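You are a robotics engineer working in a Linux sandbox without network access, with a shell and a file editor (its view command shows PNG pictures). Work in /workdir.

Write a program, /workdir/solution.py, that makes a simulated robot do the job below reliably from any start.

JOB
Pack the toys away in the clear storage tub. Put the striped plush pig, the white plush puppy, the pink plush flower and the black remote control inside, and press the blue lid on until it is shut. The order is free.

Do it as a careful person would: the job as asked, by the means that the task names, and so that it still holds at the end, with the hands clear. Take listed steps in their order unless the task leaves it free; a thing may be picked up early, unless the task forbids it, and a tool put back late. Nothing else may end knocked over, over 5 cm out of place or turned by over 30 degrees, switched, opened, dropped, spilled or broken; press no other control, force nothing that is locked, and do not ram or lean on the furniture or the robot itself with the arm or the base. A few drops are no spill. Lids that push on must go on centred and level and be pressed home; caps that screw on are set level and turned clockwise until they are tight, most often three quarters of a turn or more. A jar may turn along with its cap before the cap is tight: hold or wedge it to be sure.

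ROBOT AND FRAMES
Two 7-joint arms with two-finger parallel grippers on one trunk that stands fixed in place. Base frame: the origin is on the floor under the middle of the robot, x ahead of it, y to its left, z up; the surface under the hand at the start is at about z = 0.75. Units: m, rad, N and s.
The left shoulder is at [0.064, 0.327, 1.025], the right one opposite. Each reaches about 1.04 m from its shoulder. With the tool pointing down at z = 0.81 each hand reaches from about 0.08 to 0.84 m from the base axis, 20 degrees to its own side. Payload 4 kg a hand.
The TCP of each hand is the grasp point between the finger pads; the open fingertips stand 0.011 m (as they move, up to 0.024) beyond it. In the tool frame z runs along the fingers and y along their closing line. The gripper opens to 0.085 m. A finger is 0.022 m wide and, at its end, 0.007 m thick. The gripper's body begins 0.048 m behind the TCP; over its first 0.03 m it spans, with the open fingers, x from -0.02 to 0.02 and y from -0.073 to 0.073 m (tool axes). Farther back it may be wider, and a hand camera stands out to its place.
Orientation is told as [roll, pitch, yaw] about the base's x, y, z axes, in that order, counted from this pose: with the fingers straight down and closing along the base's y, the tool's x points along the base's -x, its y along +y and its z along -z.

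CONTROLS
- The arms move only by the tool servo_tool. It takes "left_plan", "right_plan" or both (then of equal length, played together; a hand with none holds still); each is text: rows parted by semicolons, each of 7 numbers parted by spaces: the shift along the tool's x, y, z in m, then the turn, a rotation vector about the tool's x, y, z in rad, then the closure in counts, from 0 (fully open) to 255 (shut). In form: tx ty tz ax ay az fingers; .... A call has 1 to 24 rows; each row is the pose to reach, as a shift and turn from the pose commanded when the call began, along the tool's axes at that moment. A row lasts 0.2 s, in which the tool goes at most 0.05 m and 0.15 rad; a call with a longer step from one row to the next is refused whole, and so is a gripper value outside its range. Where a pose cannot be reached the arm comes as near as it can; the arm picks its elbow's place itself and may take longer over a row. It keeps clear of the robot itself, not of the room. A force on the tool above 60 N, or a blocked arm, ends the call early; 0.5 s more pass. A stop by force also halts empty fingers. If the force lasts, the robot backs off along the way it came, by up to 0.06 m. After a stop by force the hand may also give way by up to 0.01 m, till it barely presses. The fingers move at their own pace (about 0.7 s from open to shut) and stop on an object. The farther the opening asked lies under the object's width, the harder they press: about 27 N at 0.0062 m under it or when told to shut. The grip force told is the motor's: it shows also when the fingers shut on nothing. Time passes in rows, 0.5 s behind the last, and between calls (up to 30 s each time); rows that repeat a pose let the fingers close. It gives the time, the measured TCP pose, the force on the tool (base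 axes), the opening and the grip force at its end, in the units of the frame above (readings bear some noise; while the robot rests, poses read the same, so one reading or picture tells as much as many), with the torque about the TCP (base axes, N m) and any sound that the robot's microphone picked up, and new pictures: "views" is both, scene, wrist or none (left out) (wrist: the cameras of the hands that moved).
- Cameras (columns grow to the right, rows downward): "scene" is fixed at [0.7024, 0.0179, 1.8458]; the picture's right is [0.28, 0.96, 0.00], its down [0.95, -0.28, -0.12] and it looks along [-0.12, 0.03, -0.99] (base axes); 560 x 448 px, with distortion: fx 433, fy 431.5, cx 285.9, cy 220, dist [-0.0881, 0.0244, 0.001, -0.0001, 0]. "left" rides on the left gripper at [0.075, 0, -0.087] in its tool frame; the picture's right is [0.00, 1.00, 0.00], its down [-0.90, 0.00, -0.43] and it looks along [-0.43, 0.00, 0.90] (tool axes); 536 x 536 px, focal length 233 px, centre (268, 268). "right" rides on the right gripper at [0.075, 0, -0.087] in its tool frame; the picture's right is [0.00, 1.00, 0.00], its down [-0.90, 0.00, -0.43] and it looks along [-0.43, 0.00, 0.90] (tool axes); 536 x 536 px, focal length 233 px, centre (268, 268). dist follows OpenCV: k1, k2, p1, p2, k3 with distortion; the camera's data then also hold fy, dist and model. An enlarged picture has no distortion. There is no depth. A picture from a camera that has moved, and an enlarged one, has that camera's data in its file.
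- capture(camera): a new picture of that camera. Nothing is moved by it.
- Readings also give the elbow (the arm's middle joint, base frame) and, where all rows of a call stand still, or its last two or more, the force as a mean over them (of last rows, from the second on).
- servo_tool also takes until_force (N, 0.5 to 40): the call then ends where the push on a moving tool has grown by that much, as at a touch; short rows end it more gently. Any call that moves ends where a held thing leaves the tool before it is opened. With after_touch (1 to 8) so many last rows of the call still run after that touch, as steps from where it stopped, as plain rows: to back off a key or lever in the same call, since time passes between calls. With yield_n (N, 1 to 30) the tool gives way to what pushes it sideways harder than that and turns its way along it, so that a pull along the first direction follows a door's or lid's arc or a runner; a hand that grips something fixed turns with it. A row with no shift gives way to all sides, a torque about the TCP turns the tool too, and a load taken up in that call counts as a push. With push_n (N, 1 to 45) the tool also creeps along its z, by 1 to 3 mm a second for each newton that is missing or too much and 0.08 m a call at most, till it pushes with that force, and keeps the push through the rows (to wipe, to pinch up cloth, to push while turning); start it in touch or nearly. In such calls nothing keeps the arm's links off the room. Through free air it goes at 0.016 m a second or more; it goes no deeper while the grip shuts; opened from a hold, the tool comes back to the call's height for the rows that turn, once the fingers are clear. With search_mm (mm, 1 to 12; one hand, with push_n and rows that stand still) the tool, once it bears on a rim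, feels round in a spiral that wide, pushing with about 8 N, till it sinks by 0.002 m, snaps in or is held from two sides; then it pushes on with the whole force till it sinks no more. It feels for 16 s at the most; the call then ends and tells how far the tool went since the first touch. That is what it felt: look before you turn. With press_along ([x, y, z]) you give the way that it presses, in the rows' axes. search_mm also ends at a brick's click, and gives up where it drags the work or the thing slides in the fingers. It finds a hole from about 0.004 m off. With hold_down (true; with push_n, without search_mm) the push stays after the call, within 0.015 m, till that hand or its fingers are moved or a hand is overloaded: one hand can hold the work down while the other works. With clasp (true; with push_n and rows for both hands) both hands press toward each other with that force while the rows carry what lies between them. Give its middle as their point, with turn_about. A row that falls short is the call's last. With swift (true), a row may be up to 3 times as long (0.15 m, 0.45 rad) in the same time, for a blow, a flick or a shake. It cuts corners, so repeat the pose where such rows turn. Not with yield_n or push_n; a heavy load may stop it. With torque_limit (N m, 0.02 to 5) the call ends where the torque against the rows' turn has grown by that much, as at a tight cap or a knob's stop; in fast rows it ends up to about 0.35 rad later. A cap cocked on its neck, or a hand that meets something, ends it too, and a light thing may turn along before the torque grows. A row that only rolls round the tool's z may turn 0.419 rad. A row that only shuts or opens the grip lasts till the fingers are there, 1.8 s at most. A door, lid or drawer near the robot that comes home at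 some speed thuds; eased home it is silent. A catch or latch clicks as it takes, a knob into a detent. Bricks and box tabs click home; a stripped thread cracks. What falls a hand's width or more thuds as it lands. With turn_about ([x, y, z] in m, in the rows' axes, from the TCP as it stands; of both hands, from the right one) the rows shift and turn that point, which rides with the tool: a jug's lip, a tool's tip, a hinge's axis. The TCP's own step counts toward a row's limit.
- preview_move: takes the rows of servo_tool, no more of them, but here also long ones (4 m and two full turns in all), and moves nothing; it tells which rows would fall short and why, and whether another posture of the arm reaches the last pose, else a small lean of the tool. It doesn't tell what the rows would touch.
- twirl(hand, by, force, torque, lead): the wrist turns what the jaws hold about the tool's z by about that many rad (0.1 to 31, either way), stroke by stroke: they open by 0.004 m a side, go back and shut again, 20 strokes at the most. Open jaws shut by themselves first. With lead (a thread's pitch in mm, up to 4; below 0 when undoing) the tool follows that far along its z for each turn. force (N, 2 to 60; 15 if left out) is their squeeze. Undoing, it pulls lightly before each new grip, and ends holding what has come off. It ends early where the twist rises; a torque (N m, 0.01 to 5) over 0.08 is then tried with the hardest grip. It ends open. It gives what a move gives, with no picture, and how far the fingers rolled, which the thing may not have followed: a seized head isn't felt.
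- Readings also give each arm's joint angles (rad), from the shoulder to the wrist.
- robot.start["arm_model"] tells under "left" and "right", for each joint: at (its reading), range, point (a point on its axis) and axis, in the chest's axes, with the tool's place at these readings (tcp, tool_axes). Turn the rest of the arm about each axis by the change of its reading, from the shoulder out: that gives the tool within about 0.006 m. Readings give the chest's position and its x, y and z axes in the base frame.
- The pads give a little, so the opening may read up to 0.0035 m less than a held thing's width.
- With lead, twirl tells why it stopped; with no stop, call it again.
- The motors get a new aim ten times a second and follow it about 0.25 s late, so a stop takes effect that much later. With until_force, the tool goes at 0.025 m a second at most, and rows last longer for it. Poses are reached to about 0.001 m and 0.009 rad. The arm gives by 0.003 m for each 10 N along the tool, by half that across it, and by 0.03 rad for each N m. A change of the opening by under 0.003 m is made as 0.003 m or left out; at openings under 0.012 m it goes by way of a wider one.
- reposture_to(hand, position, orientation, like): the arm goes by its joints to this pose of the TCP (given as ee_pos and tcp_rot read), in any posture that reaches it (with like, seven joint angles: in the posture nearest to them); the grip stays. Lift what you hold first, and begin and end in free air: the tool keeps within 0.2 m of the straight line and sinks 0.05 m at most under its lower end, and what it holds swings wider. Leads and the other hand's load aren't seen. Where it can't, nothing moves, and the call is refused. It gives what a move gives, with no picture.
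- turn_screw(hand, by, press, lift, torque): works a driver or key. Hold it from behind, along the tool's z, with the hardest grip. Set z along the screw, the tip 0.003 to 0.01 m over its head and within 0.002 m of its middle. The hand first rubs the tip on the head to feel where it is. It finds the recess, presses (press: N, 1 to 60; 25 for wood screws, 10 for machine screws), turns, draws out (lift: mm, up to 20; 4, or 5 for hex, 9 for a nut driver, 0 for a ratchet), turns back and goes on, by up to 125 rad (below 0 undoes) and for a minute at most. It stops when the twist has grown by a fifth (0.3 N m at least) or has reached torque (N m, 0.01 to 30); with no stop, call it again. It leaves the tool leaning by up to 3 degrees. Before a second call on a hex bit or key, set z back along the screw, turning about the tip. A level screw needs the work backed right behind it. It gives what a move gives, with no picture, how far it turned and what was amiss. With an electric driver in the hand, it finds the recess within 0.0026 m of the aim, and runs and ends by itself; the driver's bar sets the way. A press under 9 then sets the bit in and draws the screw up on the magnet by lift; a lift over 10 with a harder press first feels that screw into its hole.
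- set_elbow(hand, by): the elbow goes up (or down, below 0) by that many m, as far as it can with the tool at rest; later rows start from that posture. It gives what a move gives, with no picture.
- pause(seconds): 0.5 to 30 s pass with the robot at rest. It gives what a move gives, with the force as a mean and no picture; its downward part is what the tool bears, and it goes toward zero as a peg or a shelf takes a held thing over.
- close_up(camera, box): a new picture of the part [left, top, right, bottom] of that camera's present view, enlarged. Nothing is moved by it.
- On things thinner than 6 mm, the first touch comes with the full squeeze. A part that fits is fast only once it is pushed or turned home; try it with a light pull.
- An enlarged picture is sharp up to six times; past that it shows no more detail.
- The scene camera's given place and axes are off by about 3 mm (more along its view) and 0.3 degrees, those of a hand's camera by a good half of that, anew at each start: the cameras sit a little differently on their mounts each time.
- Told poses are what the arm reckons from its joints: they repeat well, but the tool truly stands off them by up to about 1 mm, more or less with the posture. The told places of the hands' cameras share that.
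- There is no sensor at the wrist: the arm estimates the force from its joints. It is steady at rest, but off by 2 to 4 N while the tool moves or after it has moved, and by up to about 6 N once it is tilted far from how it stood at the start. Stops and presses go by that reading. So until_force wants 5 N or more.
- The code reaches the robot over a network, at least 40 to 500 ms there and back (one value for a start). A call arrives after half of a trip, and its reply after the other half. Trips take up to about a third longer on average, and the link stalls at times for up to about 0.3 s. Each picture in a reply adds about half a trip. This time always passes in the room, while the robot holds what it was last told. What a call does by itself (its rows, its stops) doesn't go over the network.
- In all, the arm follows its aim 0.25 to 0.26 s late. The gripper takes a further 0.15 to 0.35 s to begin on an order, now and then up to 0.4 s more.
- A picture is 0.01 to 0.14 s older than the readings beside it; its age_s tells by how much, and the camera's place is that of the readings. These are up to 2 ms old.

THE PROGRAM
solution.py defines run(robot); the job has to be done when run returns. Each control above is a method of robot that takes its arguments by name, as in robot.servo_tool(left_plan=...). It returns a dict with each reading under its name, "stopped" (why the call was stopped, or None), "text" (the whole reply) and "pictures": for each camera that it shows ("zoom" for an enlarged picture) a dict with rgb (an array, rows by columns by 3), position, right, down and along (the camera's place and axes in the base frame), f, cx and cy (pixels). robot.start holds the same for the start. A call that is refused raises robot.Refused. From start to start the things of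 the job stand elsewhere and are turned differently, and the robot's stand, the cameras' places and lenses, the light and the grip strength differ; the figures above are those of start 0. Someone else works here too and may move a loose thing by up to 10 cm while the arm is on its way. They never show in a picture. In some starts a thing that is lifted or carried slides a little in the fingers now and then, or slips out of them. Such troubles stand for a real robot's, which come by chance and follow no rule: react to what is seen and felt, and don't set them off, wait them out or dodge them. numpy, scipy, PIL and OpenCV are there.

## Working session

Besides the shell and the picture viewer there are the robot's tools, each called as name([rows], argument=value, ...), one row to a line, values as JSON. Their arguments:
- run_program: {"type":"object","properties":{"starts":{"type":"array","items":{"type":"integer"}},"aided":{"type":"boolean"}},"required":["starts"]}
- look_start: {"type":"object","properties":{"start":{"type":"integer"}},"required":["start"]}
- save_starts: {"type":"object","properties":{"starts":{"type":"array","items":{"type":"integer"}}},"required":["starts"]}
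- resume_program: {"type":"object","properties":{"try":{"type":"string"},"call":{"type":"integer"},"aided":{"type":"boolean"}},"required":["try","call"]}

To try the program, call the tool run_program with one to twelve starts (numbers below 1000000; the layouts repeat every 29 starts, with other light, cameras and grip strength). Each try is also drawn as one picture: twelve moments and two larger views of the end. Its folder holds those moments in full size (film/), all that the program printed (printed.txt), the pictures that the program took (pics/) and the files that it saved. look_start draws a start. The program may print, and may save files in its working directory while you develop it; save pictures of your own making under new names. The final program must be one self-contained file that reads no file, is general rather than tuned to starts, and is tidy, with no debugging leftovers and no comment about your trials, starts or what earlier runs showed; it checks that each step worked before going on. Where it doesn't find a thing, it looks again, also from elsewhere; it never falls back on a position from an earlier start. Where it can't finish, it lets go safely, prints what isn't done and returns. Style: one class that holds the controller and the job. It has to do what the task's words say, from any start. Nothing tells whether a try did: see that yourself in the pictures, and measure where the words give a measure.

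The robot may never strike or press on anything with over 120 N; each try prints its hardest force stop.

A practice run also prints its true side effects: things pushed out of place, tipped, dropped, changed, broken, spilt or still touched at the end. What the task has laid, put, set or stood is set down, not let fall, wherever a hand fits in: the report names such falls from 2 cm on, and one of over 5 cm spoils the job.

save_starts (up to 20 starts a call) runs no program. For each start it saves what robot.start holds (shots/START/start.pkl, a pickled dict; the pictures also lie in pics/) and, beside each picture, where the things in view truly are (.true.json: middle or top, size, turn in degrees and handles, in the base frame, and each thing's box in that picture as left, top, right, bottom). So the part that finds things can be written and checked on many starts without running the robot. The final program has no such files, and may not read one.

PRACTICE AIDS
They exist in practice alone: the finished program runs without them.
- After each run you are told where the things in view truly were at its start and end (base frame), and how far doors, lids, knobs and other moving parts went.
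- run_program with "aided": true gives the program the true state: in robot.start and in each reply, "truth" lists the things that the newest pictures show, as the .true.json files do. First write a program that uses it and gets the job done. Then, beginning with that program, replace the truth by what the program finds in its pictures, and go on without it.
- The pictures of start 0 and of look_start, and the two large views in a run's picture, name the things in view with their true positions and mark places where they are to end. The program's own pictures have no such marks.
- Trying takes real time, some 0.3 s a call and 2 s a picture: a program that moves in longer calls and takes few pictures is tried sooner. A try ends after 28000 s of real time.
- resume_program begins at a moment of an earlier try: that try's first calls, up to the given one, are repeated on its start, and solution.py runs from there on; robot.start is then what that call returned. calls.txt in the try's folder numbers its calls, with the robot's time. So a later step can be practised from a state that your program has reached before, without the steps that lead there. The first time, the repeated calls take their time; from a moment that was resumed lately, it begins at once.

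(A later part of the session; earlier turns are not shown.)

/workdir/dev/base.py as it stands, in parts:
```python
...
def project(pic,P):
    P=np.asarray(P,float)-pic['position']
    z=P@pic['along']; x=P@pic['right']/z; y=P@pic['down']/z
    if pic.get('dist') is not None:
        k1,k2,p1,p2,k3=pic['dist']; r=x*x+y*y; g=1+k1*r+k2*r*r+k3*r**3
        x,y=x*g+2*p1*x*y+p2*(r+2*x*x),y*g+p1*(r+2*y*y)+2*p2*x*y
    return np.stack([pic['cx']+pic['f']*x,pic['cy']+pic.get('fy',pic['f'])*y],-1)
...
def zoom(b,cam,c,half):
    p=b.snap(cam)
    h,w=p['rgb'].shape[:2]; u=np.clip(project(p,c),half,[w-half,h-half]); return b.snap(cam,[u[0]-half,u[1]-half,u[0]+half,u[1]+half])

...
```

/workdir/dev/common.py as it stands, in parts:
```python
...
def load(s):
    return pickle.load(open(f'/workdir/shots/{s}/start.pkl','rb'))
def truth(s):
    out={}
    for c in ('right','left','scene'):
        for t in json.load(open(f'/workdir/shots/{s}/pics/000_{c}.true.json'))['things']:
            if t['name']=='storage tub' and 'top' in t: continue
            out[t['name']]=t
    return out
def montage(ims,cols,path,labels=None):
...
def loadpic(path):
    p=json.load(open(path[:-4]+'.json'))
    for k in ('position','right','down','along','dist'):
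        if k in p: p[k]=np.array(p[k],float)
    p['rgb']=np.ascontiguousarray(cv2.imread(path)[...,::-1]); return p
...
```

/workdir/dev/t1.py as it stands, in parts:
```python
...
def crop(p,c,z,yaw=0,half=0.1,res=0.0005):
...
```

```bash
cd /workdir/dev; cat > vis.py <<'E'
import numpy as np, cv2
from base import project
from scipy import fft
WOOD=(112,86,42)
def rounded(half,power,n=96):
    a=np.linspace(0,2*np.pi,n,endpoint=False); c,s=np.cos(a),np.sin(a)
    return np.asarray(half)*np.stack([np.sign(c)*abs(c)**(2/power),np.sign(s)*abs(s)**(2/power)],1)
WHITE,PINK,YELLOW,BROWN,SOOT=(180,180,175),(170,143,151),(160,153,105),(70,52,44),(45,40,25)
LOOKS={
 'puppy':(0.772,1,(0,0,1),[(WHITE,0.032,0,0.036,0.048,2,0),(WHITE,-0.04,0,0.043,0.029,3,0)]+[(WHITE,*p) for s in(-1,1) for p in((0.036,s*0.062,0.011,0.02,2,0),(-0.028,s*0.038,0.022,0.011,2,-s*0.6))]),
 'flower':(0.768,5,(1.3,-2.4,1.3),[(PINK,0,0,0.036,0.036,2,0)]+[(PINK,0.035*np.cos(a),0.035*np.sin(a),0.022,0.022,2,0) for a in np.radians(np.arange(36,360,72))]),
 'pig':(0.785,1,(-0.5,0.7,0.6),[((190,100,110),-0.052,0,0.01,0.013,2,0),(YELLOW,-0.018,0,0.031,0.028,2.4,0),(BROWN,0.026,0,0.025,0.027,2.6,0),(WHITE,0.001,0,0.004,0.03,4,0),(SOOT,-0.006,0,0.0035,0.03,4,0),(SOOT,-0.02,0,0.0035,0.028,4,0)]),
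 'remote':(0.768,1,(1.2,0,-0.2),[((60,60,60),0,0,0.06,0.016,8,0),((200,75,45),-0.036,-0.018,0.007,0.005,2,0),(YELLOW,0.043,0.002,0.007,0.007,2,0)]),
 'lid':(0.757,4,(-0.6,0,0.6),[((26,62,92),0,0,0.1135,0.1135,3.6,0)]),
 'tub':(0.854,4,(-1.5,0,2),[((125,108,85),0,0,0.1085,0.1085,3.6,0)]),
}
G0=0.05; SIG=0.003
CH=np.array([[1,-1,0],[0,-1,1]],np.float32)
def logs(rgb): return np.log(rgb.astype(np.float32)+12)
def edges(rgb,mix,res):
    s=SIG/res; f=cv2.GaussianBlur(logs(rgb)@np.float32(mix),(0,0),s)
    g=np.dstack([cv2.Sobel(f,-1,0,1,scale=s/8),cv2.Sobel(f,-1,1,0,scale=s/8)])
    return g/np.sqrt((g*g).sum(2,keepdims=True)+G0**2)
_c={}
def model(name,yaw,res):
    k=(name,round(yaw,4),res)
    if k in _c: return _c[k]
    _,_,mix,parts=LOOKS[name]; r=max(np.hypot(x,y)+np.hypot(a,b) for _,x,y,a,b,_,_ in parts)+0.01
    n=int(r/res); im=np.full((2*n+1,2*n+1,4),(*WOOD,0),np.uint8)
    for col,x,y,a,b,pw,t in parts:
        P=rounded((a,b),pw)@[1,1j]; P=(P*np.exp(1j*t)+x+1j*y)*np.exp(1j*yaw)/res
        cv2.fillPoly(im,[np.int32(np.round((np.stack([P.imag,P.real],1)+n)*16))],(*col,255),cv2.LINE_AA,4)
    t=edges(im[...,:3],mix,res); t=t*(t*t).sum(2,keepdims=True)
    I,J=np.indices(t.shape[:2])-n; side=(J*np.cos(yaw)-I*np.sin(yaw)>0)[...,None]
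    t=[h/np.sqrt((h*h).sum(2)).sum() for h in (t*side,t*~side)]
    m=cv2.erode(im[...,3],np.ones((3,3)))>200
    _c[k]=t,I[m],J[m],(logs(cv2.GaussianBlur(im[...,:3],(0,0),0.002/res))@CH.T)[m]; return _c[k]
def plan(pic,z,lo,hi,res):
    X,Y=np.meshgrid(np.arange(lo[0],hi[0],res),np.arange(lo[1],hi[1],res),indexing='ij')
    P=np.dstack([X,Y,np.full_like(X,z)]); uv=project(pic,P).astype(np.float32)
    h,w=pic['rgb'].shape[:2]; D=P-pic['position']
    ok=(uv[...,0]>2)&(uv[...,0]<w-3)&(uv[...,1]>2)&(uv[...,1]<h-3)&(D@pic['along']>0.5*np.linalg.norm(D,axis=2))
    blur=max(0.4,0.4*res*pic['f']/(pic['position'][2]-z))
    return cv2.remap(cv2.GaussianBlur(pic['rgb'],(0,0),blur),uv[...,0],uv[...,1],cv2.INTER_LINEAR,borderMode=cv2.BORDER_REPLICATE),ok
def peaks(pic,name,lo,hi,res=0.003,step=10,K=25):
    z,sym,mix,_=LOOKS[name]
    im,ok=plan(pic,z,lo,hi,res); g=edges(im,mix,res)*ok[...,None]
    n=model(name,0,res)[0][0].shape[0]//2
    shape=[fft.next_fast_len(s+n,True) for s in g.shape[:2]]
    Fg=fft.rfft2(g,shape,axes=(0,1)); yaws=np.radians(np.arange(0,360/sym,step if sym==1 else 6))
    S=np.array([[fft.irfft2((Fg*fft.rfft2(t[::-1,::-1],shape,axes=(0,1))).sum(2),shape)[n:n+g.shape[0],n:n+g.shape[1]] for t in model(name,y,res)[0]] for y in yaws]); S=np.sqrt(np.maximum(S,0).prod(1))
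    A,Y=S.max(0),yaws[S.argmax(0)]
    hue=logs(cv2.GaussianBlur(im,(0,0),0.002/res))@CH.T
    top=np.argwhere((A==cv2.dilate(A,np.ones((9,9))))&(A>0.15)); top=top[np.argsort(-A[tuple(top.T)])[:K]]
    out=[]
    for i,j in top:
        _,I,J,want=model(name,Y[i,j],res); d=hue[np.clip(I+i,0,A.shape[0]-1),np.clip(J+j,0,A.shape[1]-1)]-want
        tol={'tub':0.4,'lid':0.3}.get(name,0.13)
        like=np.exp(-0.5*(d*d).sum(1)/tol**2).mean()
        out.append((A[i,j]*like,A[i,j],like,lo[0]+i*res,lo[1]+j*res,Y[i,j]))
    return np.array(sorted(out,reverse=True)).reshape(-1,6)
E
cat > t2.py <<'E'
from common import *
import vis,os,sys,time
from vis import *
S=sorted(int(s) for s in os.listdir('/workdir/shots'))
N={'puppy':'plush puppy','flower':'plush flower','pig':'striped plush pig','remote':'remote control','tub':'storage tub'}
lo=np.array([0.1,-0.6]);hi=np.array([1.1,0.8]);res=0.003
def true(s,n):
    T=truth(s%29)
    if n=='lid': return np.array(T['plush flower']['centre'][:2])+[0.108,-0.261]
    return np.array(T[N[n]]['centre'][:2])
if __name__=='__main__':
  for n in sys.argv[1:]:
    out=[];t0=time.time()
    for s in S:
        p=load(s)['pictures']['scene']; P=peaks(p,n,lo,hi,res); c=true(s,n)
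        d=np.hypot(*(P[:,3:5]-c).T); t=P[d<0.025]; f=P[d>0.07]
        t=t[0] if len(t) else np.r_[0,0,0,c,0]; f=f[0] if len(f) else np.zeros(6)
        out.append([s,*t[:3],*f[:3],*(t[3:5]-c),np.degrees(t[5]),*f[3:5]])
    o=np.array(out); np.set_printoptions(suppress=True,linewidth=150,precision=2)
    print(n,'time %.2f'%((time.time()-t0)/len(S)),'true pct',np.percentile(o[:,1],[0,5,10,25,50,100]),'false',np.percentile(o[:,4],[50,90,100]),'err mm',1e3*np.median(o[:,7:9],0),1e3*o[:,7:9].std(0))
    print(o[np.argsort(o[:,1]-o[:,4])[:5]])
E
python t2.py puppy flower pig remote lid tub
```

```text
puppy time 0.31 true pct [0.24 0.51 0.52 0.56 0.62 0.79] false [0.38 0.43 0.5 ] err mm [-5.  0.] [4.89 4.12]
[[ 39.     0.49   0.54   0.92   0.49   0.56   0.87  -0.01   0.01   0.     0.55   0.11]
 [ 18.     0.24   0.64   0.37   0.21   0.37   0.57  -0.02  -0.     0.     0.6   -0.03]
 [ 19.     0.44   0.66   0.67   0.38   0.48   0.8    0.    -0.     0.     0.38   0.25]
 [103.     0.51   0.57   0.9    0.43   0.53   0.82  -0.01  -0.01   0.     0.56   0.07]
 [ 16.     0.56   0.6    0.93   0.46   0.49   0.93  -0.01  -0.     0.     0.51   0.11]]
flower time 0.10 true pct [0.27 0.68 0.72 0.75 0.8  0.88] false [0.21 0.31 0.35] err mm [ 1. -2.] [4.53 3.98]
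[[18.    0.27  0.79  0.34  0.05  0.24  0.2  -0.01 -0.   36.    0.45 -0.1 ]
 [19.    0.61  0.88  0.69  0.34  0.48  0.71  0.01 -0.   36.    0.99 -0.42]
 [89.    0.62  0.84  0.73  0.34  0.49  0.7  -0.01 -0.   36.    0.98 -0.36]
 [ 3.    0.74  0.87  0.85  0.35  0.51  0.68  0.    0.   36.    0.99 -0.36]
 [36.    0.75  0.88  0.86  0.35  0.51  0.68  0.01  0.01 36.    0.94 -0.35]]
pig time 0.29 true pct [0.08 0.14 0.23 0.32 0.43 0.6 ] false [0.14 0.19 0.22] err mm [-2. -1.] [6.43 4.59]
[[  2.     0.08   0.33   0.25   0.18   0.39   0.46  -0.01   0.01  80.     0.51   0.39]
 [ 63.     0.08   0.39   0.19   0.16   0.33   0.49   0.01   0.01  80.     0.41  -0.49]
 [ 58.     0.15   0.33   0.43   0.14   0.33   0.44  -0.01   0.01 270.     0.41   0.45]
 [ 18.     0.1    0.46   0.22   0.09   0.34   0.27  -0.01  -0.   270.     0.59  -0.29]
 [ 89.     0.13   0.32   0.41   0.11   0.38   0.3    0.01  -0.   260.     0.98  -0.44]]
remote time 0.27 true pct [0.   0.21 0.28 0.36 0.42 0.59] false [0.42 0.48 0.54] err mm [ 2. -1.] [4.67 4.86]
[[ 33.     0.     0.     0.     0.46   0.61   0.76   0.     0.     0.     0.23   0.58]
 [  4.     0.     0.     0.     0.41   0.5    0.83   0.     0.     0.     0.19   0.5 ]
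 [ 73.     0.     0.     0.     0.39   0.52   0.76   0.     0.     0.     0.39   0.59]
 [102.     0.     0.     0.     0.37   0.47   0.79   0.     0.     0.     0.45  -0.1 ]
 [ 15.     0.28   0.57   0.49   0.43   0.61   0.71  -0.     0.   260.     0.17  -0.3 ]]
lid time 0.14 true pct [0.32 0.85 0.85 0.87 0.88 0.9 ] false [0.11 0.15 0.18] err mm [0. 1.] [4.73 4.98]
[[104.     0.32   0.52   0.62   0.1    0.21   0.51   0.     0.01   0.     0.83  -0.27]
 [ 19.     0.76   0.94   0.8    0.13   0.29   0.45   0.     0.     0.     0.75  -0.46]
 [ 18.     0.78   0.93   0.84   0.11   0.26   0.44  -0.01  -0.     0.     1.07  -0.22]
 [105.     0.87   0.94   0.92   0.18   0.22   0.82   0.     0.     0.     1.09  -0.22]
 [ 94.     0.86   0.94   0.92   0.17   0.2    0.84  -0.01   0.     0.     1.03  -0.23]]
tub time 0.14 true pct [0.   0.43 0.47 0.57 0.61 0.82] false [0.44 0.49 0.56] err mm [-3.  -2.5] [4.56 4.39]
[[ 63.     0.     0.     0.     0.54   0.63   0.85   0.     0.     0.     0.63   0.26]
 [ 73.     0.36   0.38   0.93   0.47   0.49   0.94   0.    -0.    72.     0.32   0.06]
 [ 34.     0.4    0.41   0.97   0.42   0.45   0.95  -0.01  -0.01  30.     0.41   0.15]
 [101.     0.48   0.5    0.96   0.47   0.51   0.93   0.     0.    84.     0.51  -0.08]
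 [ 38.     0.43   0.44   0.98   0.42   0.46   0.92   0.     0.     6.     0.55   0.38]]
```

```bash
cd /workdir/dev; python - <<'E'
s=open('vis.py').read()
s=s.replace('''def edges(rgb,mix,res):
    s=SIG/res; f=cv2.GaussianBlur(logs(rgb)@np.float32(mix),(0,0),s)
''','''def edges(rgb,mix,res):
    s=SIG/res; f=logs(rgb)@np.float32(mix); f=cv2.GaussianBlur(f,(0,0),s)-cv2.GaussianBlur(f,(0,0),4*s)
''')
s=s.replace("G0=0.05","G0=0.1")
s=s.replace("(0.772,1,(0,0,1)","(0.772,1,(0,0,0.6)").replace("(1.3,-2.4,1.3)","(1.6,-3,1.6)").replace("(-0.5,0.7,0.6)","(-0.7,1.1,0.9)").replace("(1.2,0,-0.2)","(1.7,0,-0.3)").replace("(-1.5,0,2)","(-3,0,4)")
s=s.replace("    _c[k]=t,I[m],J[m],","    far=cv2.distanceTransform(np.uint8(im[...,3]<128),cv2.DIST_L2,3)*res; ring=(far>0.006)&(far<0.016)\n    _c[k]=t,I[m],J[m],I[ring],J[ring],").replace("parts)+0.01\n","parts)+0.016\n")
s=s.replace('''    top=np.argwhere''','''    wood=(logs(np.array(WOOD))@CH.T); cast=np.zeros(2); H=hue[ok][::7]-wood
    for _ in range(8):
        w=np.exp(-0.5*(((H-cast)/[0.05,0.08])**2).sum(1)); cast=w@H/(w.sum()+1)
    hue=hue-cast; peaks.cast=cast
    table=((hue[...,1]<-0.12)&(hue.sum(2)<-0.08)&(hue[...,0]>-0.1))|(im.min(2)>170)
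    top=np.argwhere''')
s=s.replace("_,I,J,want=model(name,Y[i,j],res); d=hue[np.clip(I+i,0,A.shape[0]-1),np.clip(J+j,0,A.shape[1]-1)]-want","_,I,J,RI,RJ,want=model(name,Y[i,j],res); at=lambda I,J:(np.clip(I+i,0,A.shape[0]-1),np.clip(J+j,0,A.shape[1]-1)); d=hue[at(I,J)]-want")
s=s.replace("/tol**2).mean()","/tol**2).mean()*min(1,0.3+table[at(RI,RJ)].mean())").replace("K=25","K=60")
open('vis.py','w').write(s)
E
python t2.py puppy flower pig remote lid tub; python - <<'E'
import sys; sys.path.insert(0,'/workdir/dev')
from t2 import *
o=[]
for s in S:
    p=load(s)['pictures']['scene']; peaks(p,'flower',lo,hi); o.append([s,*peaks.cast])
o=np.array(o); print(o[np.argsort(-np.hypot(o[:,1],o[:,2]))[:8]].round(2))
E
```

```text
puppy time 0.32 true pct [0.13 0.15 0.18 0.21 0.27 0.44] false [0.11 0.13 0.18] err mm [-5.  0.] [4.77 4.06]
[[ 39.     0.13   0.28   0.47   0.09   0.15   0.56  -0.01   0.01   0.     0.14   0.35]
 [  1.     0.15   0.3    0.52   0.1    0.19   0.53  -0.01  -0.01   0.     0.19   0.15]
 [103.     0.18   0.31   0.58   0.13   0.22   0.58  -0.    -0.01   0.     0.19   0.26]
 [ 97.     0.18   0.33   0.52   0.11   0.19   0.59  -0.     0.01   0.     0.12   0.16]
 [ 10.     0.13   0.32   0.42   0.07   0.17   0.43  -0.     0.     0.     0.19  -0.32]]
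flower time 0.12 true pct [0.15 0.26 0.27 0.31 0.39 0.57] false [0.04 0.06 0.07] err mm [ 1. -2.] [4.46 4.01]
[[30.    0.15  0.35  0.44  0.01  0.23  0.05  0.   -0.   36.    0.62  0.09]
 [29.    0.2   0.4   0.51  0.02  0.16  0.11  0.   -0.01 36.    0.68  0.07]
 [93.    0.2   0.36  0.55  0.02  0.16  0.11  0.   -0.01 36.    0.62  0.06]
 [10.    0.21  0.41  0.52  0.02  0.15  0.11  0.01  0.   36.    0.58  0.03]
 [39.    0.26  0.45  0.57  0.02  0.18  0.13  0.    0.01 36.    0.96 -0.41]]
pig time 0.32 true pct [0.08 0.28 0.3  0.33 0.37 0.56] false [0.17 0.22 0.25] err mm [-1. -1.] [6.23 4.58]
[[ 63.     0.08   0.45   0.18   0.17   0.35   0.5    0.01   0.01  80.     0.4    0.52]
 [  2.     0.19   0.33   0.56   0.19   0.44   0.43   0.01  -0.01 260.     0.53  -0.47]
 [ 30.     0.25   0.48   0.52   0.25   0.5    0.49  -0.01  -0.   260.     0.18   0.29]
 [ 91.     0.28   0.54   0.53   0.21   0.45   0.47  -0.     0.   270.     0.18   0.39]
 [100.     0.28   0.59   0.48   0.21   0.49   0.42   0.    -0.   270.     0.19   0.23]]
remote time 0.31 true pct [0.11 0.15 0.16 0.19 0.23 0.45] false [0.21 0.26 0.29] err mm [ 1.5 -1.5] [4.63 4.63]
[[ 99.     0.17   0.42   0.41   0.29   0.64   0.46   0.    -0.    70.     0.2    0.38]
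 [ 29.     0.14   0.43   0.34   0.25   0.53   0.46  -0.    -0.01 290.     0.19  -0.19]
 [ 43.     0.18   0.46   0.39   0.27   0.53   0.52  -0.    -0.   290.     0.19  -0.12]
 [ 58.     0.16   0.42   0.38   0.24   0.38   0.62   0.    -0.01 110.     0.16   0.1 ]
 [ 14.     0.21   0.43   0.49   0.28   0.59   0.48   0.     0.   290.     0.19   0.27]]
lid time 0.16 true pct [0.16 0.45 0.47 0.48 0.51 0.57] false [0. 0. 0.] err mm [-1.  1.] [4.64 4.91]
[[104.     0.16   0.27   0.59   0.     0.     0.    -0.     0.01   0.     0.     0.  ]
 [ 30.     0.42   0.57   0.74   0.     0.     0.    -0.    -0.01   0.     0.     0.  ]
 [ 71.     0.44   0.48   0.92   0.     0.     0.     0.    -0.     0.     0.     0.  ]
 [ 90.     0.44   0.5    0.9    0.     0.     0.    -0.01  -0.     0.     0.     0.  ]
 [ 17.     0.45   0.49   0.92   0.     0.     0.    -0.01   0.     0.     0.     0.  ]]
tub time 0.17 true pct [0.16 0.31 0.34 0.38 0.44 0.63] false [0.16 0.19 0.27] err mm [-2.  -2.5] [4.67 4.23]
[[ 63.     0.16   0.17   0.92   0.27   0.32   0.83  -0.01  -0.01   6.     0.63   0.26]
 [104.     0.22   0.23   0.95   0.18   0.2    0.89   0.     0.01  54.     0.68   0.37]
 [101.     0.29   0.3    0.97   0.14   0.16   0.91   0.    -0.    84.     0.92   0.49]
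 [ 17.     0.36   0.37   0.96   0.2    0.24   0.84  -0.01  -0.    60.     0.5    0.25]
 [ 41.     0.3    0.31   0.97   0.15   0.16   0.93   0.    -0.    12.     0.84   0.53]]
[[ 1.8e+01 -2.0e-01  1.8e-01]
 [ 8.9e+01 -1.2e-01  1.5e-01]
 [ 1.0e+01 -8.0e-02  1.7e-01]
 [ 9.9e+01 -3.0e-02  1.8e-01]
 [ 4.7e+01 -7.0e-02  1.6e-01]
 [ 1.9e+01 -1.2e-01  1.2e-01]
 [ 7.0e+00 -6.0e-02  1.5e-01]
 [ 4.6e+01 -8.0e-02  1.4e-01]]
```

```bash
cd /workdir/dev; python - <<'E'
s=open('vis.py').read()
s=s.replace("f=cv2.GaussianBlur(f,(0,0),s)-cv2.GaussianBlur(f,(0,0),4*s)","f=cv2.GaussianBlur(f,(0,0),s)")
s=s.replace("return g/np.sqrt((g*g).sum(2,keepdims=True)+G0**2)","soft=2*cv2.GaussianBlur(g,(0,0),4*s)\n    return g/np.sqrt((g*g+soft*soft).sum(2,keepdims=True)+G0**2)")
s=s.replace("WOOD=(112,86,42)","WOOD=(112,86,45)").replace("G0=0.1","G0=0.08")
s=s.replace("        out.append((A[i,j]*like","        if DBG and A[i,j]>0.4: print(name,A[i,j],lo[0]+i*res,lo[1]+j*res,np.median(d,0),d.std(0),table[at(RI,RJ)].mean(),cast)\n        out.append((A[i,j]*like").replace("_c={}","_c={}; DBG=0")
open('vis.py','w').write(s)
E
python t2.py puppy flower pig remote lid tub; python - <<'E'
import sys; sys.path.insert(0,'/workdir/dev')
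from t2 import *
np.set_printoptions(precision=2,suppress=True)
vis.DBG=1
for s in (0,39):
    p=load(s)['pictures']['scene']
    for n in('flower','puppy','remote'): peaks(p,n,lo,hi,K=3)
E
```

```text
puppy time 0.31 true pct [0.28 0.3  0.35 0.39 0.46 0.59] false [0.17 0.2  0.23] err mm [-4.5 -1. ] [4.77 3.95]
[[ 39.     0.28   0.42   0.67   0.2    0.3    0.66  -0.01   0.01   0.     0.55   0.11]
 [  1.     0.3    0.43   0.7    0.15   0.24   0.63  -0.01  -0.01   0.     0.56   0.13]
 [103.     0.35   0.45   0.77   0.2    0.3    0.66  -0.    -0.01   0.     0.55   0.07]
 [ 93.     0.35   0.51   0.69   0.2    0.28   0.72  -0.01  -0.01   0.     0.28  -0.08]
 [ 30.     0.29   0.52   0.56   0.14   0.22   0.62  -0.    -0.01   0.     0.23   0.53]]
flower time 0.12 true pct [0.37 0.48 0.49 0.54 0.6  0.66] false [0.1  0.14 0.17] err mm [ 1. -2.] [4.46 3.96]
[[30.    0.37  0.56  0.65  0.07  0.27  0.27  0.   -0.   36.    0.25  0.36]
 [29.    0.43  0.6   0.72  0.07  0.2   0.36  0.   -0.01 36.    0.55 -0.04]
 [10.    0.44  0.61  0.73  0.07  0.25  0.28  0.01  0.   36.    0.5   0.07]
 [93.    0.45  0.58  0.77  0.06  0.27  0.23  0.   -0.01 36.    0.8   0.08]
 [94.    0.48  0.66  0.72  0.08  0.26  0.31  0.   -0.   36.    0.39  0.13]]
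pig time 0.31 true pct [0.05 0.23 0.26 0.34 0.39 0.53] false [0.14 0.18 0.2 ] err mm [-1. -1.] [6.25 4.81]
[[  2.     0.05   0.24   0.22   0.14   0.28   0.52   0.02  -0.02  80.     0.56  -0.55]
 [ 63.     0.08   0.24   0.33   0.12   0.25   0.5   -0.01  -0.02 190.     0.75  -0.58]
 [ 76.     0.24   0.4    0.6    0.2    0.38   0.53   0.01   0.   260.     0.36   0.55]
 [ 31.     0.23   0.38   0.6    0.17   0.3    0.56  -0.     0.   260.     0.53   0.3 ]
 [ 72.     0.21   0.28   0.74   0.14   0.28   0.51  -0.     0.01 260.     0.4    0.7 ]]
remote time 0.28 true pct [0.   0.18 0.22 0.26 0.29 0.47] false [0.21 0.27 0.34] err mm [ 1. -1.] [4.71 4.77]
[[102.     0.     0.     0.     0.34   0.46   0.75   0.     0.     0.     0.45  -0.1 ]
 [ 73.     0.18   0.3    0.6    0.25   0.49   0.5    0.01  -0.01  80.     0.42  -0.19]
 [ 70.     0.17   0.34   0.5    0.24   0.45   0.54  -0.     0.   270.     0.47   0.29]
 [ 44.     0.13   0.41   0.32   0.19   0.4    0.48   0.01   0.01 260.     0.29  -0.28]
 [  3.     0.25   0.52   0.48   0.28   0.42   0.68   0.     0.   190.     0.42  -0.17]]
lid time 0.16 true pct [0.22 0.6  0.61 0.62 0.64 0.67] false [0.05 0.08 0.1 ] err mm [-1.  1.] [4.77 4.97]
[[104.     0.22   0.37   0.59   0.03   0.17   0.2   -0.     0.01   0.     0.93  -0.22]
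 [ 30.     0.56   0.7    0.8    0.03   0.17   0.18  -0.    -0.01   0.     1.08  -0.23]
 [  5.     0.62   0.66   0.93   0.08   0.19   0.43   0.01  -0.     0.     0.7   -0.4 ]
 [ 10.     0.61   0.7    0.86   0.07   0.18   0.41   0.     0.01   0.     1.04  -0.27]
 [ 17.     0.6    0.66   0.92   0.07   0.16   0.4   -0.01   0.     0.     0.74  -0.41]]
tub time 0.17 true pct [0.   0.45 0.49 0.56 0.61 0.71] false [0.35 0.39 0.45] err mm [-2. -2.] [4.55 4.11]
[[ 63.     0.     0.     0.     0.33   0.49   0.67   0.     0.     0.     0.63   0.26]
 [ 73.     0.4    0.42   0.95   0.44   0.46   0.96   0.    -0.    72.     0.32   0.06]
 [ 92.     0.45   0.46   0.98   0.38   0.4    0.95   0.01  -0.    30.     0.33   0.23]
 [ 34.     0.43   0.44   0.98   0.35   0.37   0.95  -0.01  -0.01  30.     0.42   0.15]
 [104.     0.37   0.4    0.93   0.28   0.33   0.84  -0.     0.    60.     0.69   0.37]]
flower 0.64897406 0.703 -0.04499999999999993 [ 0.03 -0.05] [0.01 0.01] 0.9894291754756871 [-0.    0.05]
puppy 0.51049775 0.844 0.08400000000000007 [ 0.03 -0.06] [0.05 0.06] 0.9971870604781997 [-0.    0.05]
remote 0.5797081 0.5680000000000001 0.33000000000000007 [ 0.03 -0.06] [0.1  0.08] 1.0 [-0.    0.05]
remote 0.52712387 0.337 -0.15599999999999997 [ 0.08 -0.1 ] [0.17 0.15] 0.3033419023136247 [-0.    0.05]
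remote 0.47523758 0.607 -0.495 [ 0.17 -0.34] [0.15 0.11] 0.422279792746114 [-0.    0.05]
flower 0.63136244 0.592 -0.09299999999999997 [ 0.04 -0.08] [0.01 0.02] 0.985200845665962 [-0.02  0.09]
puppy 0.42404807 0.733 0.03600000000000003 [ 0.03 -0.1 ] [0.04 0.04] 0.9507735583684951 [-0.02  0.09]
remote 0.48966336 0.41200000000000003 -0.03299999999999992 [ 0.04 -0.1 ] [0.08 0.09] 1.0 [-0.02  0.09]
remote 0.46307114 0.883 0.4980000000000001 [ 0.09 -0.32] [0.14 0.17] 0.612565445026178 [-0.02  0.09]
remote 0.45362803 0.41200000000000003 -0.14099999999999996 [ 0.16 -0.33] [0.14 0.19] 0.8350253807106599 [-0.02  0.09]
```

```bash
cd /workdir/dev; python - <<'E'
import glob,json
for f in sorted(glob.glob('/workdir/runs/00[2-9]*/pics/*zoom.json')):
    j=json.load(open(f)); print(f[14:],round(j['f']),[round(v,2) for v in j['position']],[round(v,2) for v in j['along']],round(j['cx']),round(j['cy']))
E
cat > t5.py <<'E'
from t1 import *
R='/workdir/runs/'
ims=[crop(loadpic(R+'020_start2/pics/006_zoom.png'),[0.612,0.297],0.854,np.radians(3),half=0.14,res=0.0004),crop(loadpic(R+'021_start2/pics/034_left.png'),[0.75,-0.31],0.757,0,half=0.14,res=0.0004)]
montage(ims,2,'/workdir/v/a.png')
E
python t5.py
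```

```text
002_start0/pics/005_zoom.json 1532 [0.7, 0.02, 1.85] [-0.12, 0.03, -0.99] 696 -267
002_start0/pics/006_zoom.json 1565 [0.7, 0.02, 1.85] [-0.12, 0.03, -0.99] -195 -18
002_start0/pics/007_zoom.json 1586 [0.7, 0.02, 1.85] [-0.12, 0.03, -0.99] 242 -37
002_start0/pics/012_zoom.json 625 [0.55, -0.32, 0.83] [0.87, 0.01, -0.5] 271 180
002_start0/pics/016_zoom.json 625 [0.46, 0.33, 0.95] [0.43, 0.0, -0.9] 279 241
008_start0/pics/043_zoom.json 568 [0.52, 0.32, 0.89] [0.86, 0.43, -0.28] 587 575
008_start0/pics/046_zoom.json 568 [0.52, 0.32, 0.89] [0.86, 0.43, -0.28] 419 575
008_start0/pics/048_zoom.json 1337 [0.7, 0.02, 1.85] [-0.12, 0.03, -0.99] -152 13
008_start0/pics/053_zoom.json 568 [0.52, 0.32, 0.89] [0.86, 0.43, -0.28] 419 575
008_start0/pics/055_zoom.json 313 [0.85, 0.07, 0.86] [-0.08, 1.0, 0.0] 263 251
009_start0/pics/058_zoom.json 313 [0.85, 0.07, 0.86] [-0.08, 1.0, 0.0] 263 251
009_start0/pics/065_zoom.json 313 [0.84, 0.04, 0.87] [-0.08, 1.0, 0.0] 259 267
```

View /workdir/v/a.png

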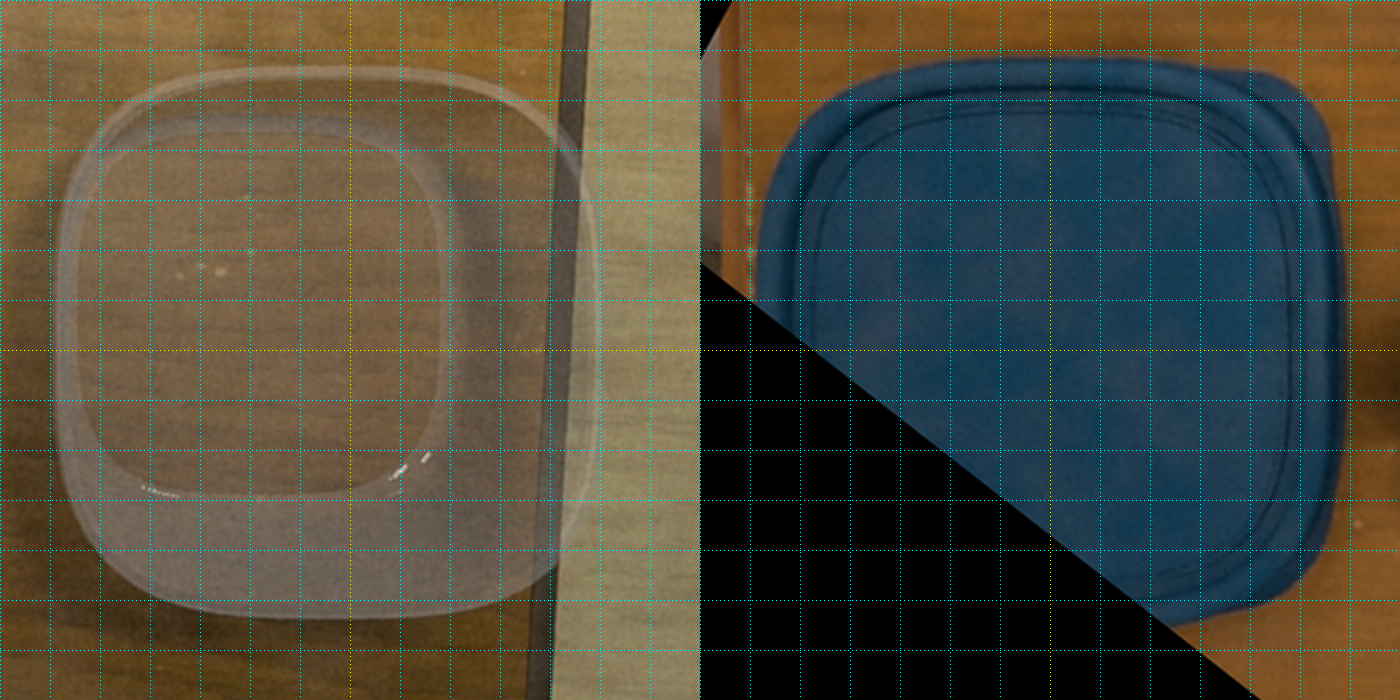

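```bash
cd /workdir/dev; cat >> vis.py <<'E'
from scipy import optimize, ndimage
def outline(half,power,n=120):
    a=(np.arange(n)+0.5)*2*np.pi/n; c,s=np.cos(a),np.sin(a)
    P=half*(c+1j*s)/(abs(c)**power+abs(s)**power)**(1/power)
    T=np.roll(P,-1)-np.roll(P,1)
    return P,-1j*T/abs(T)
def trace(pic,name,x0,z,half,power,free=False):
    mix=LOOKS[name][2]; res=0.001; lo=np.array(x0[:2])-0.16
    im,ok=plan(pic,z,lo,lo+0.32,res); F=logs(im)@np.float32(mix); v=np.array([*x0[:3],half,power] if free else x0[:3],float)
    for sig in (0.003,0.0012):
        G=cv2.GaussianBlur(F,(0,0),sig/res)
        def sc(v):
            P,N=outline(*(v[3:] if free else (half,power))); r=np.exp(1j*v[2]); P=P*r+v[0]+1j*v[1]; N=N*r*sig
            a,b=[ndimage.map_coordinates(G,[(Q.real-lo[0])/res,(Q.imag-lo[1])/res],order=1) for Q in(P-N,P+N)]
            return np.tanh((a-b)/0.4)
        st=np.diag([sig,sig,sig*10,sig/2,0.2][:len(v)])
        v=optimize.minimize(lambda v:-sc(v).mean(),v,method='Nelder-Mead',options=dict(initial_simplex=np.vstack([v,v+st]),xatol=5e-5,fatol=1e-4)).x
    return v,sc(v).mean()
E
cat > t5.py <<'E'
from t1 import *
from t2 import *
np.set_printoptions(precision=4,suppress=True)
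R='/workdir/runs/'
for f,n,x,z,h in (('020_start2/pics/006_zoom','tub',[0.61,0.29,0.05],0.854,0.109),('002_start0/pics/006_zoom','tub',[0.82,0.31,0],0.854,0.109),('002_start0/pics/005_zoom','lid',[0.8,-0.31,0],0.755,0.116),('020_start2/pics/077_zoom','tub',[0.604,0.305,0.05],0.854,0.109)):
    print(f,trace(loadpic(R+f+'.png'),n,x,z,h,3.6,True))
for n,z,h in(('tub',0.854,0.109),('lid',0.755,0.116)):
    o=[]
    for s in S:
        p=load(s)['pictures']['scene']; c=true(s,n); yaw=np.radians(truth(s%29)['storage tub']['yaw']) if n=='tub' else 0
        P=peaks(p,n,c-0.2,c+0.2)
        if len(P)==0: continue
        v,q=trace(p,n,P[0,3:6],z,h,3.6,True); o.append([*(v[:2]-c),np.degrees((v[2]-yaw+np.pi/4)%(np.pi/2)-np.pi/4),*v[3:],q])
    o=np.array(o); print(n,np.percentile(o,[5,25,50,75,95],axis=0))
E
python t5.py
```

```text
020_start2/pics/006_zoom (array([0.609 , 0.289 , 0.0556, 0.1109, 3.2026]), np.float32(0.8736549))
002_start0/pics/006_zoom (array([0.8268, 0.3126, 0.0144, 0.1113, 3.1628]), np.float32(0.8645895))
002_start0/pics/005_zoom (array([ 0.8094, -0.3041,  0.0064,  0.1159,  3.441 ]), np.float32(0.8297824))
020_start2/pics/077_zoom (array([0.6034, 0.3027, 0.0391, 0.1109, 3.2207]), np.float32(0.8657561))
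tub [[-0.0086 -0.0077 -0.7681  0.1108  3.0989  0.4627]
 [-0.0027 -0.005  -0.3557  0.1112  3.1652  0.5742]
 [ 0.     -0.003   0.1821  0.1118  3.1925  0.6533]
 [ 0.0034  0.0003  0.5258  0.1123  3.2247  0.7393]
 [ 0.0061  0.0053  1.5854  0.1136  3.2828  0.7934]]
lid [[-0.008  -0.0077 -0.3365  0.1144  3.2487  0.454 ]
 [-0.0041 -0.003  -0.08    0.1149  3.3051  0.4906]
 [-0.0007 -0.0002  0.102   0.1152  3.368   0.5483]
 [ 0.0028  0.0027  0.2876  0.1156  3.4105  0.5821]
 [ 0.006   0.0083  0.4293  0.1162  3.485   0.6053]]
```

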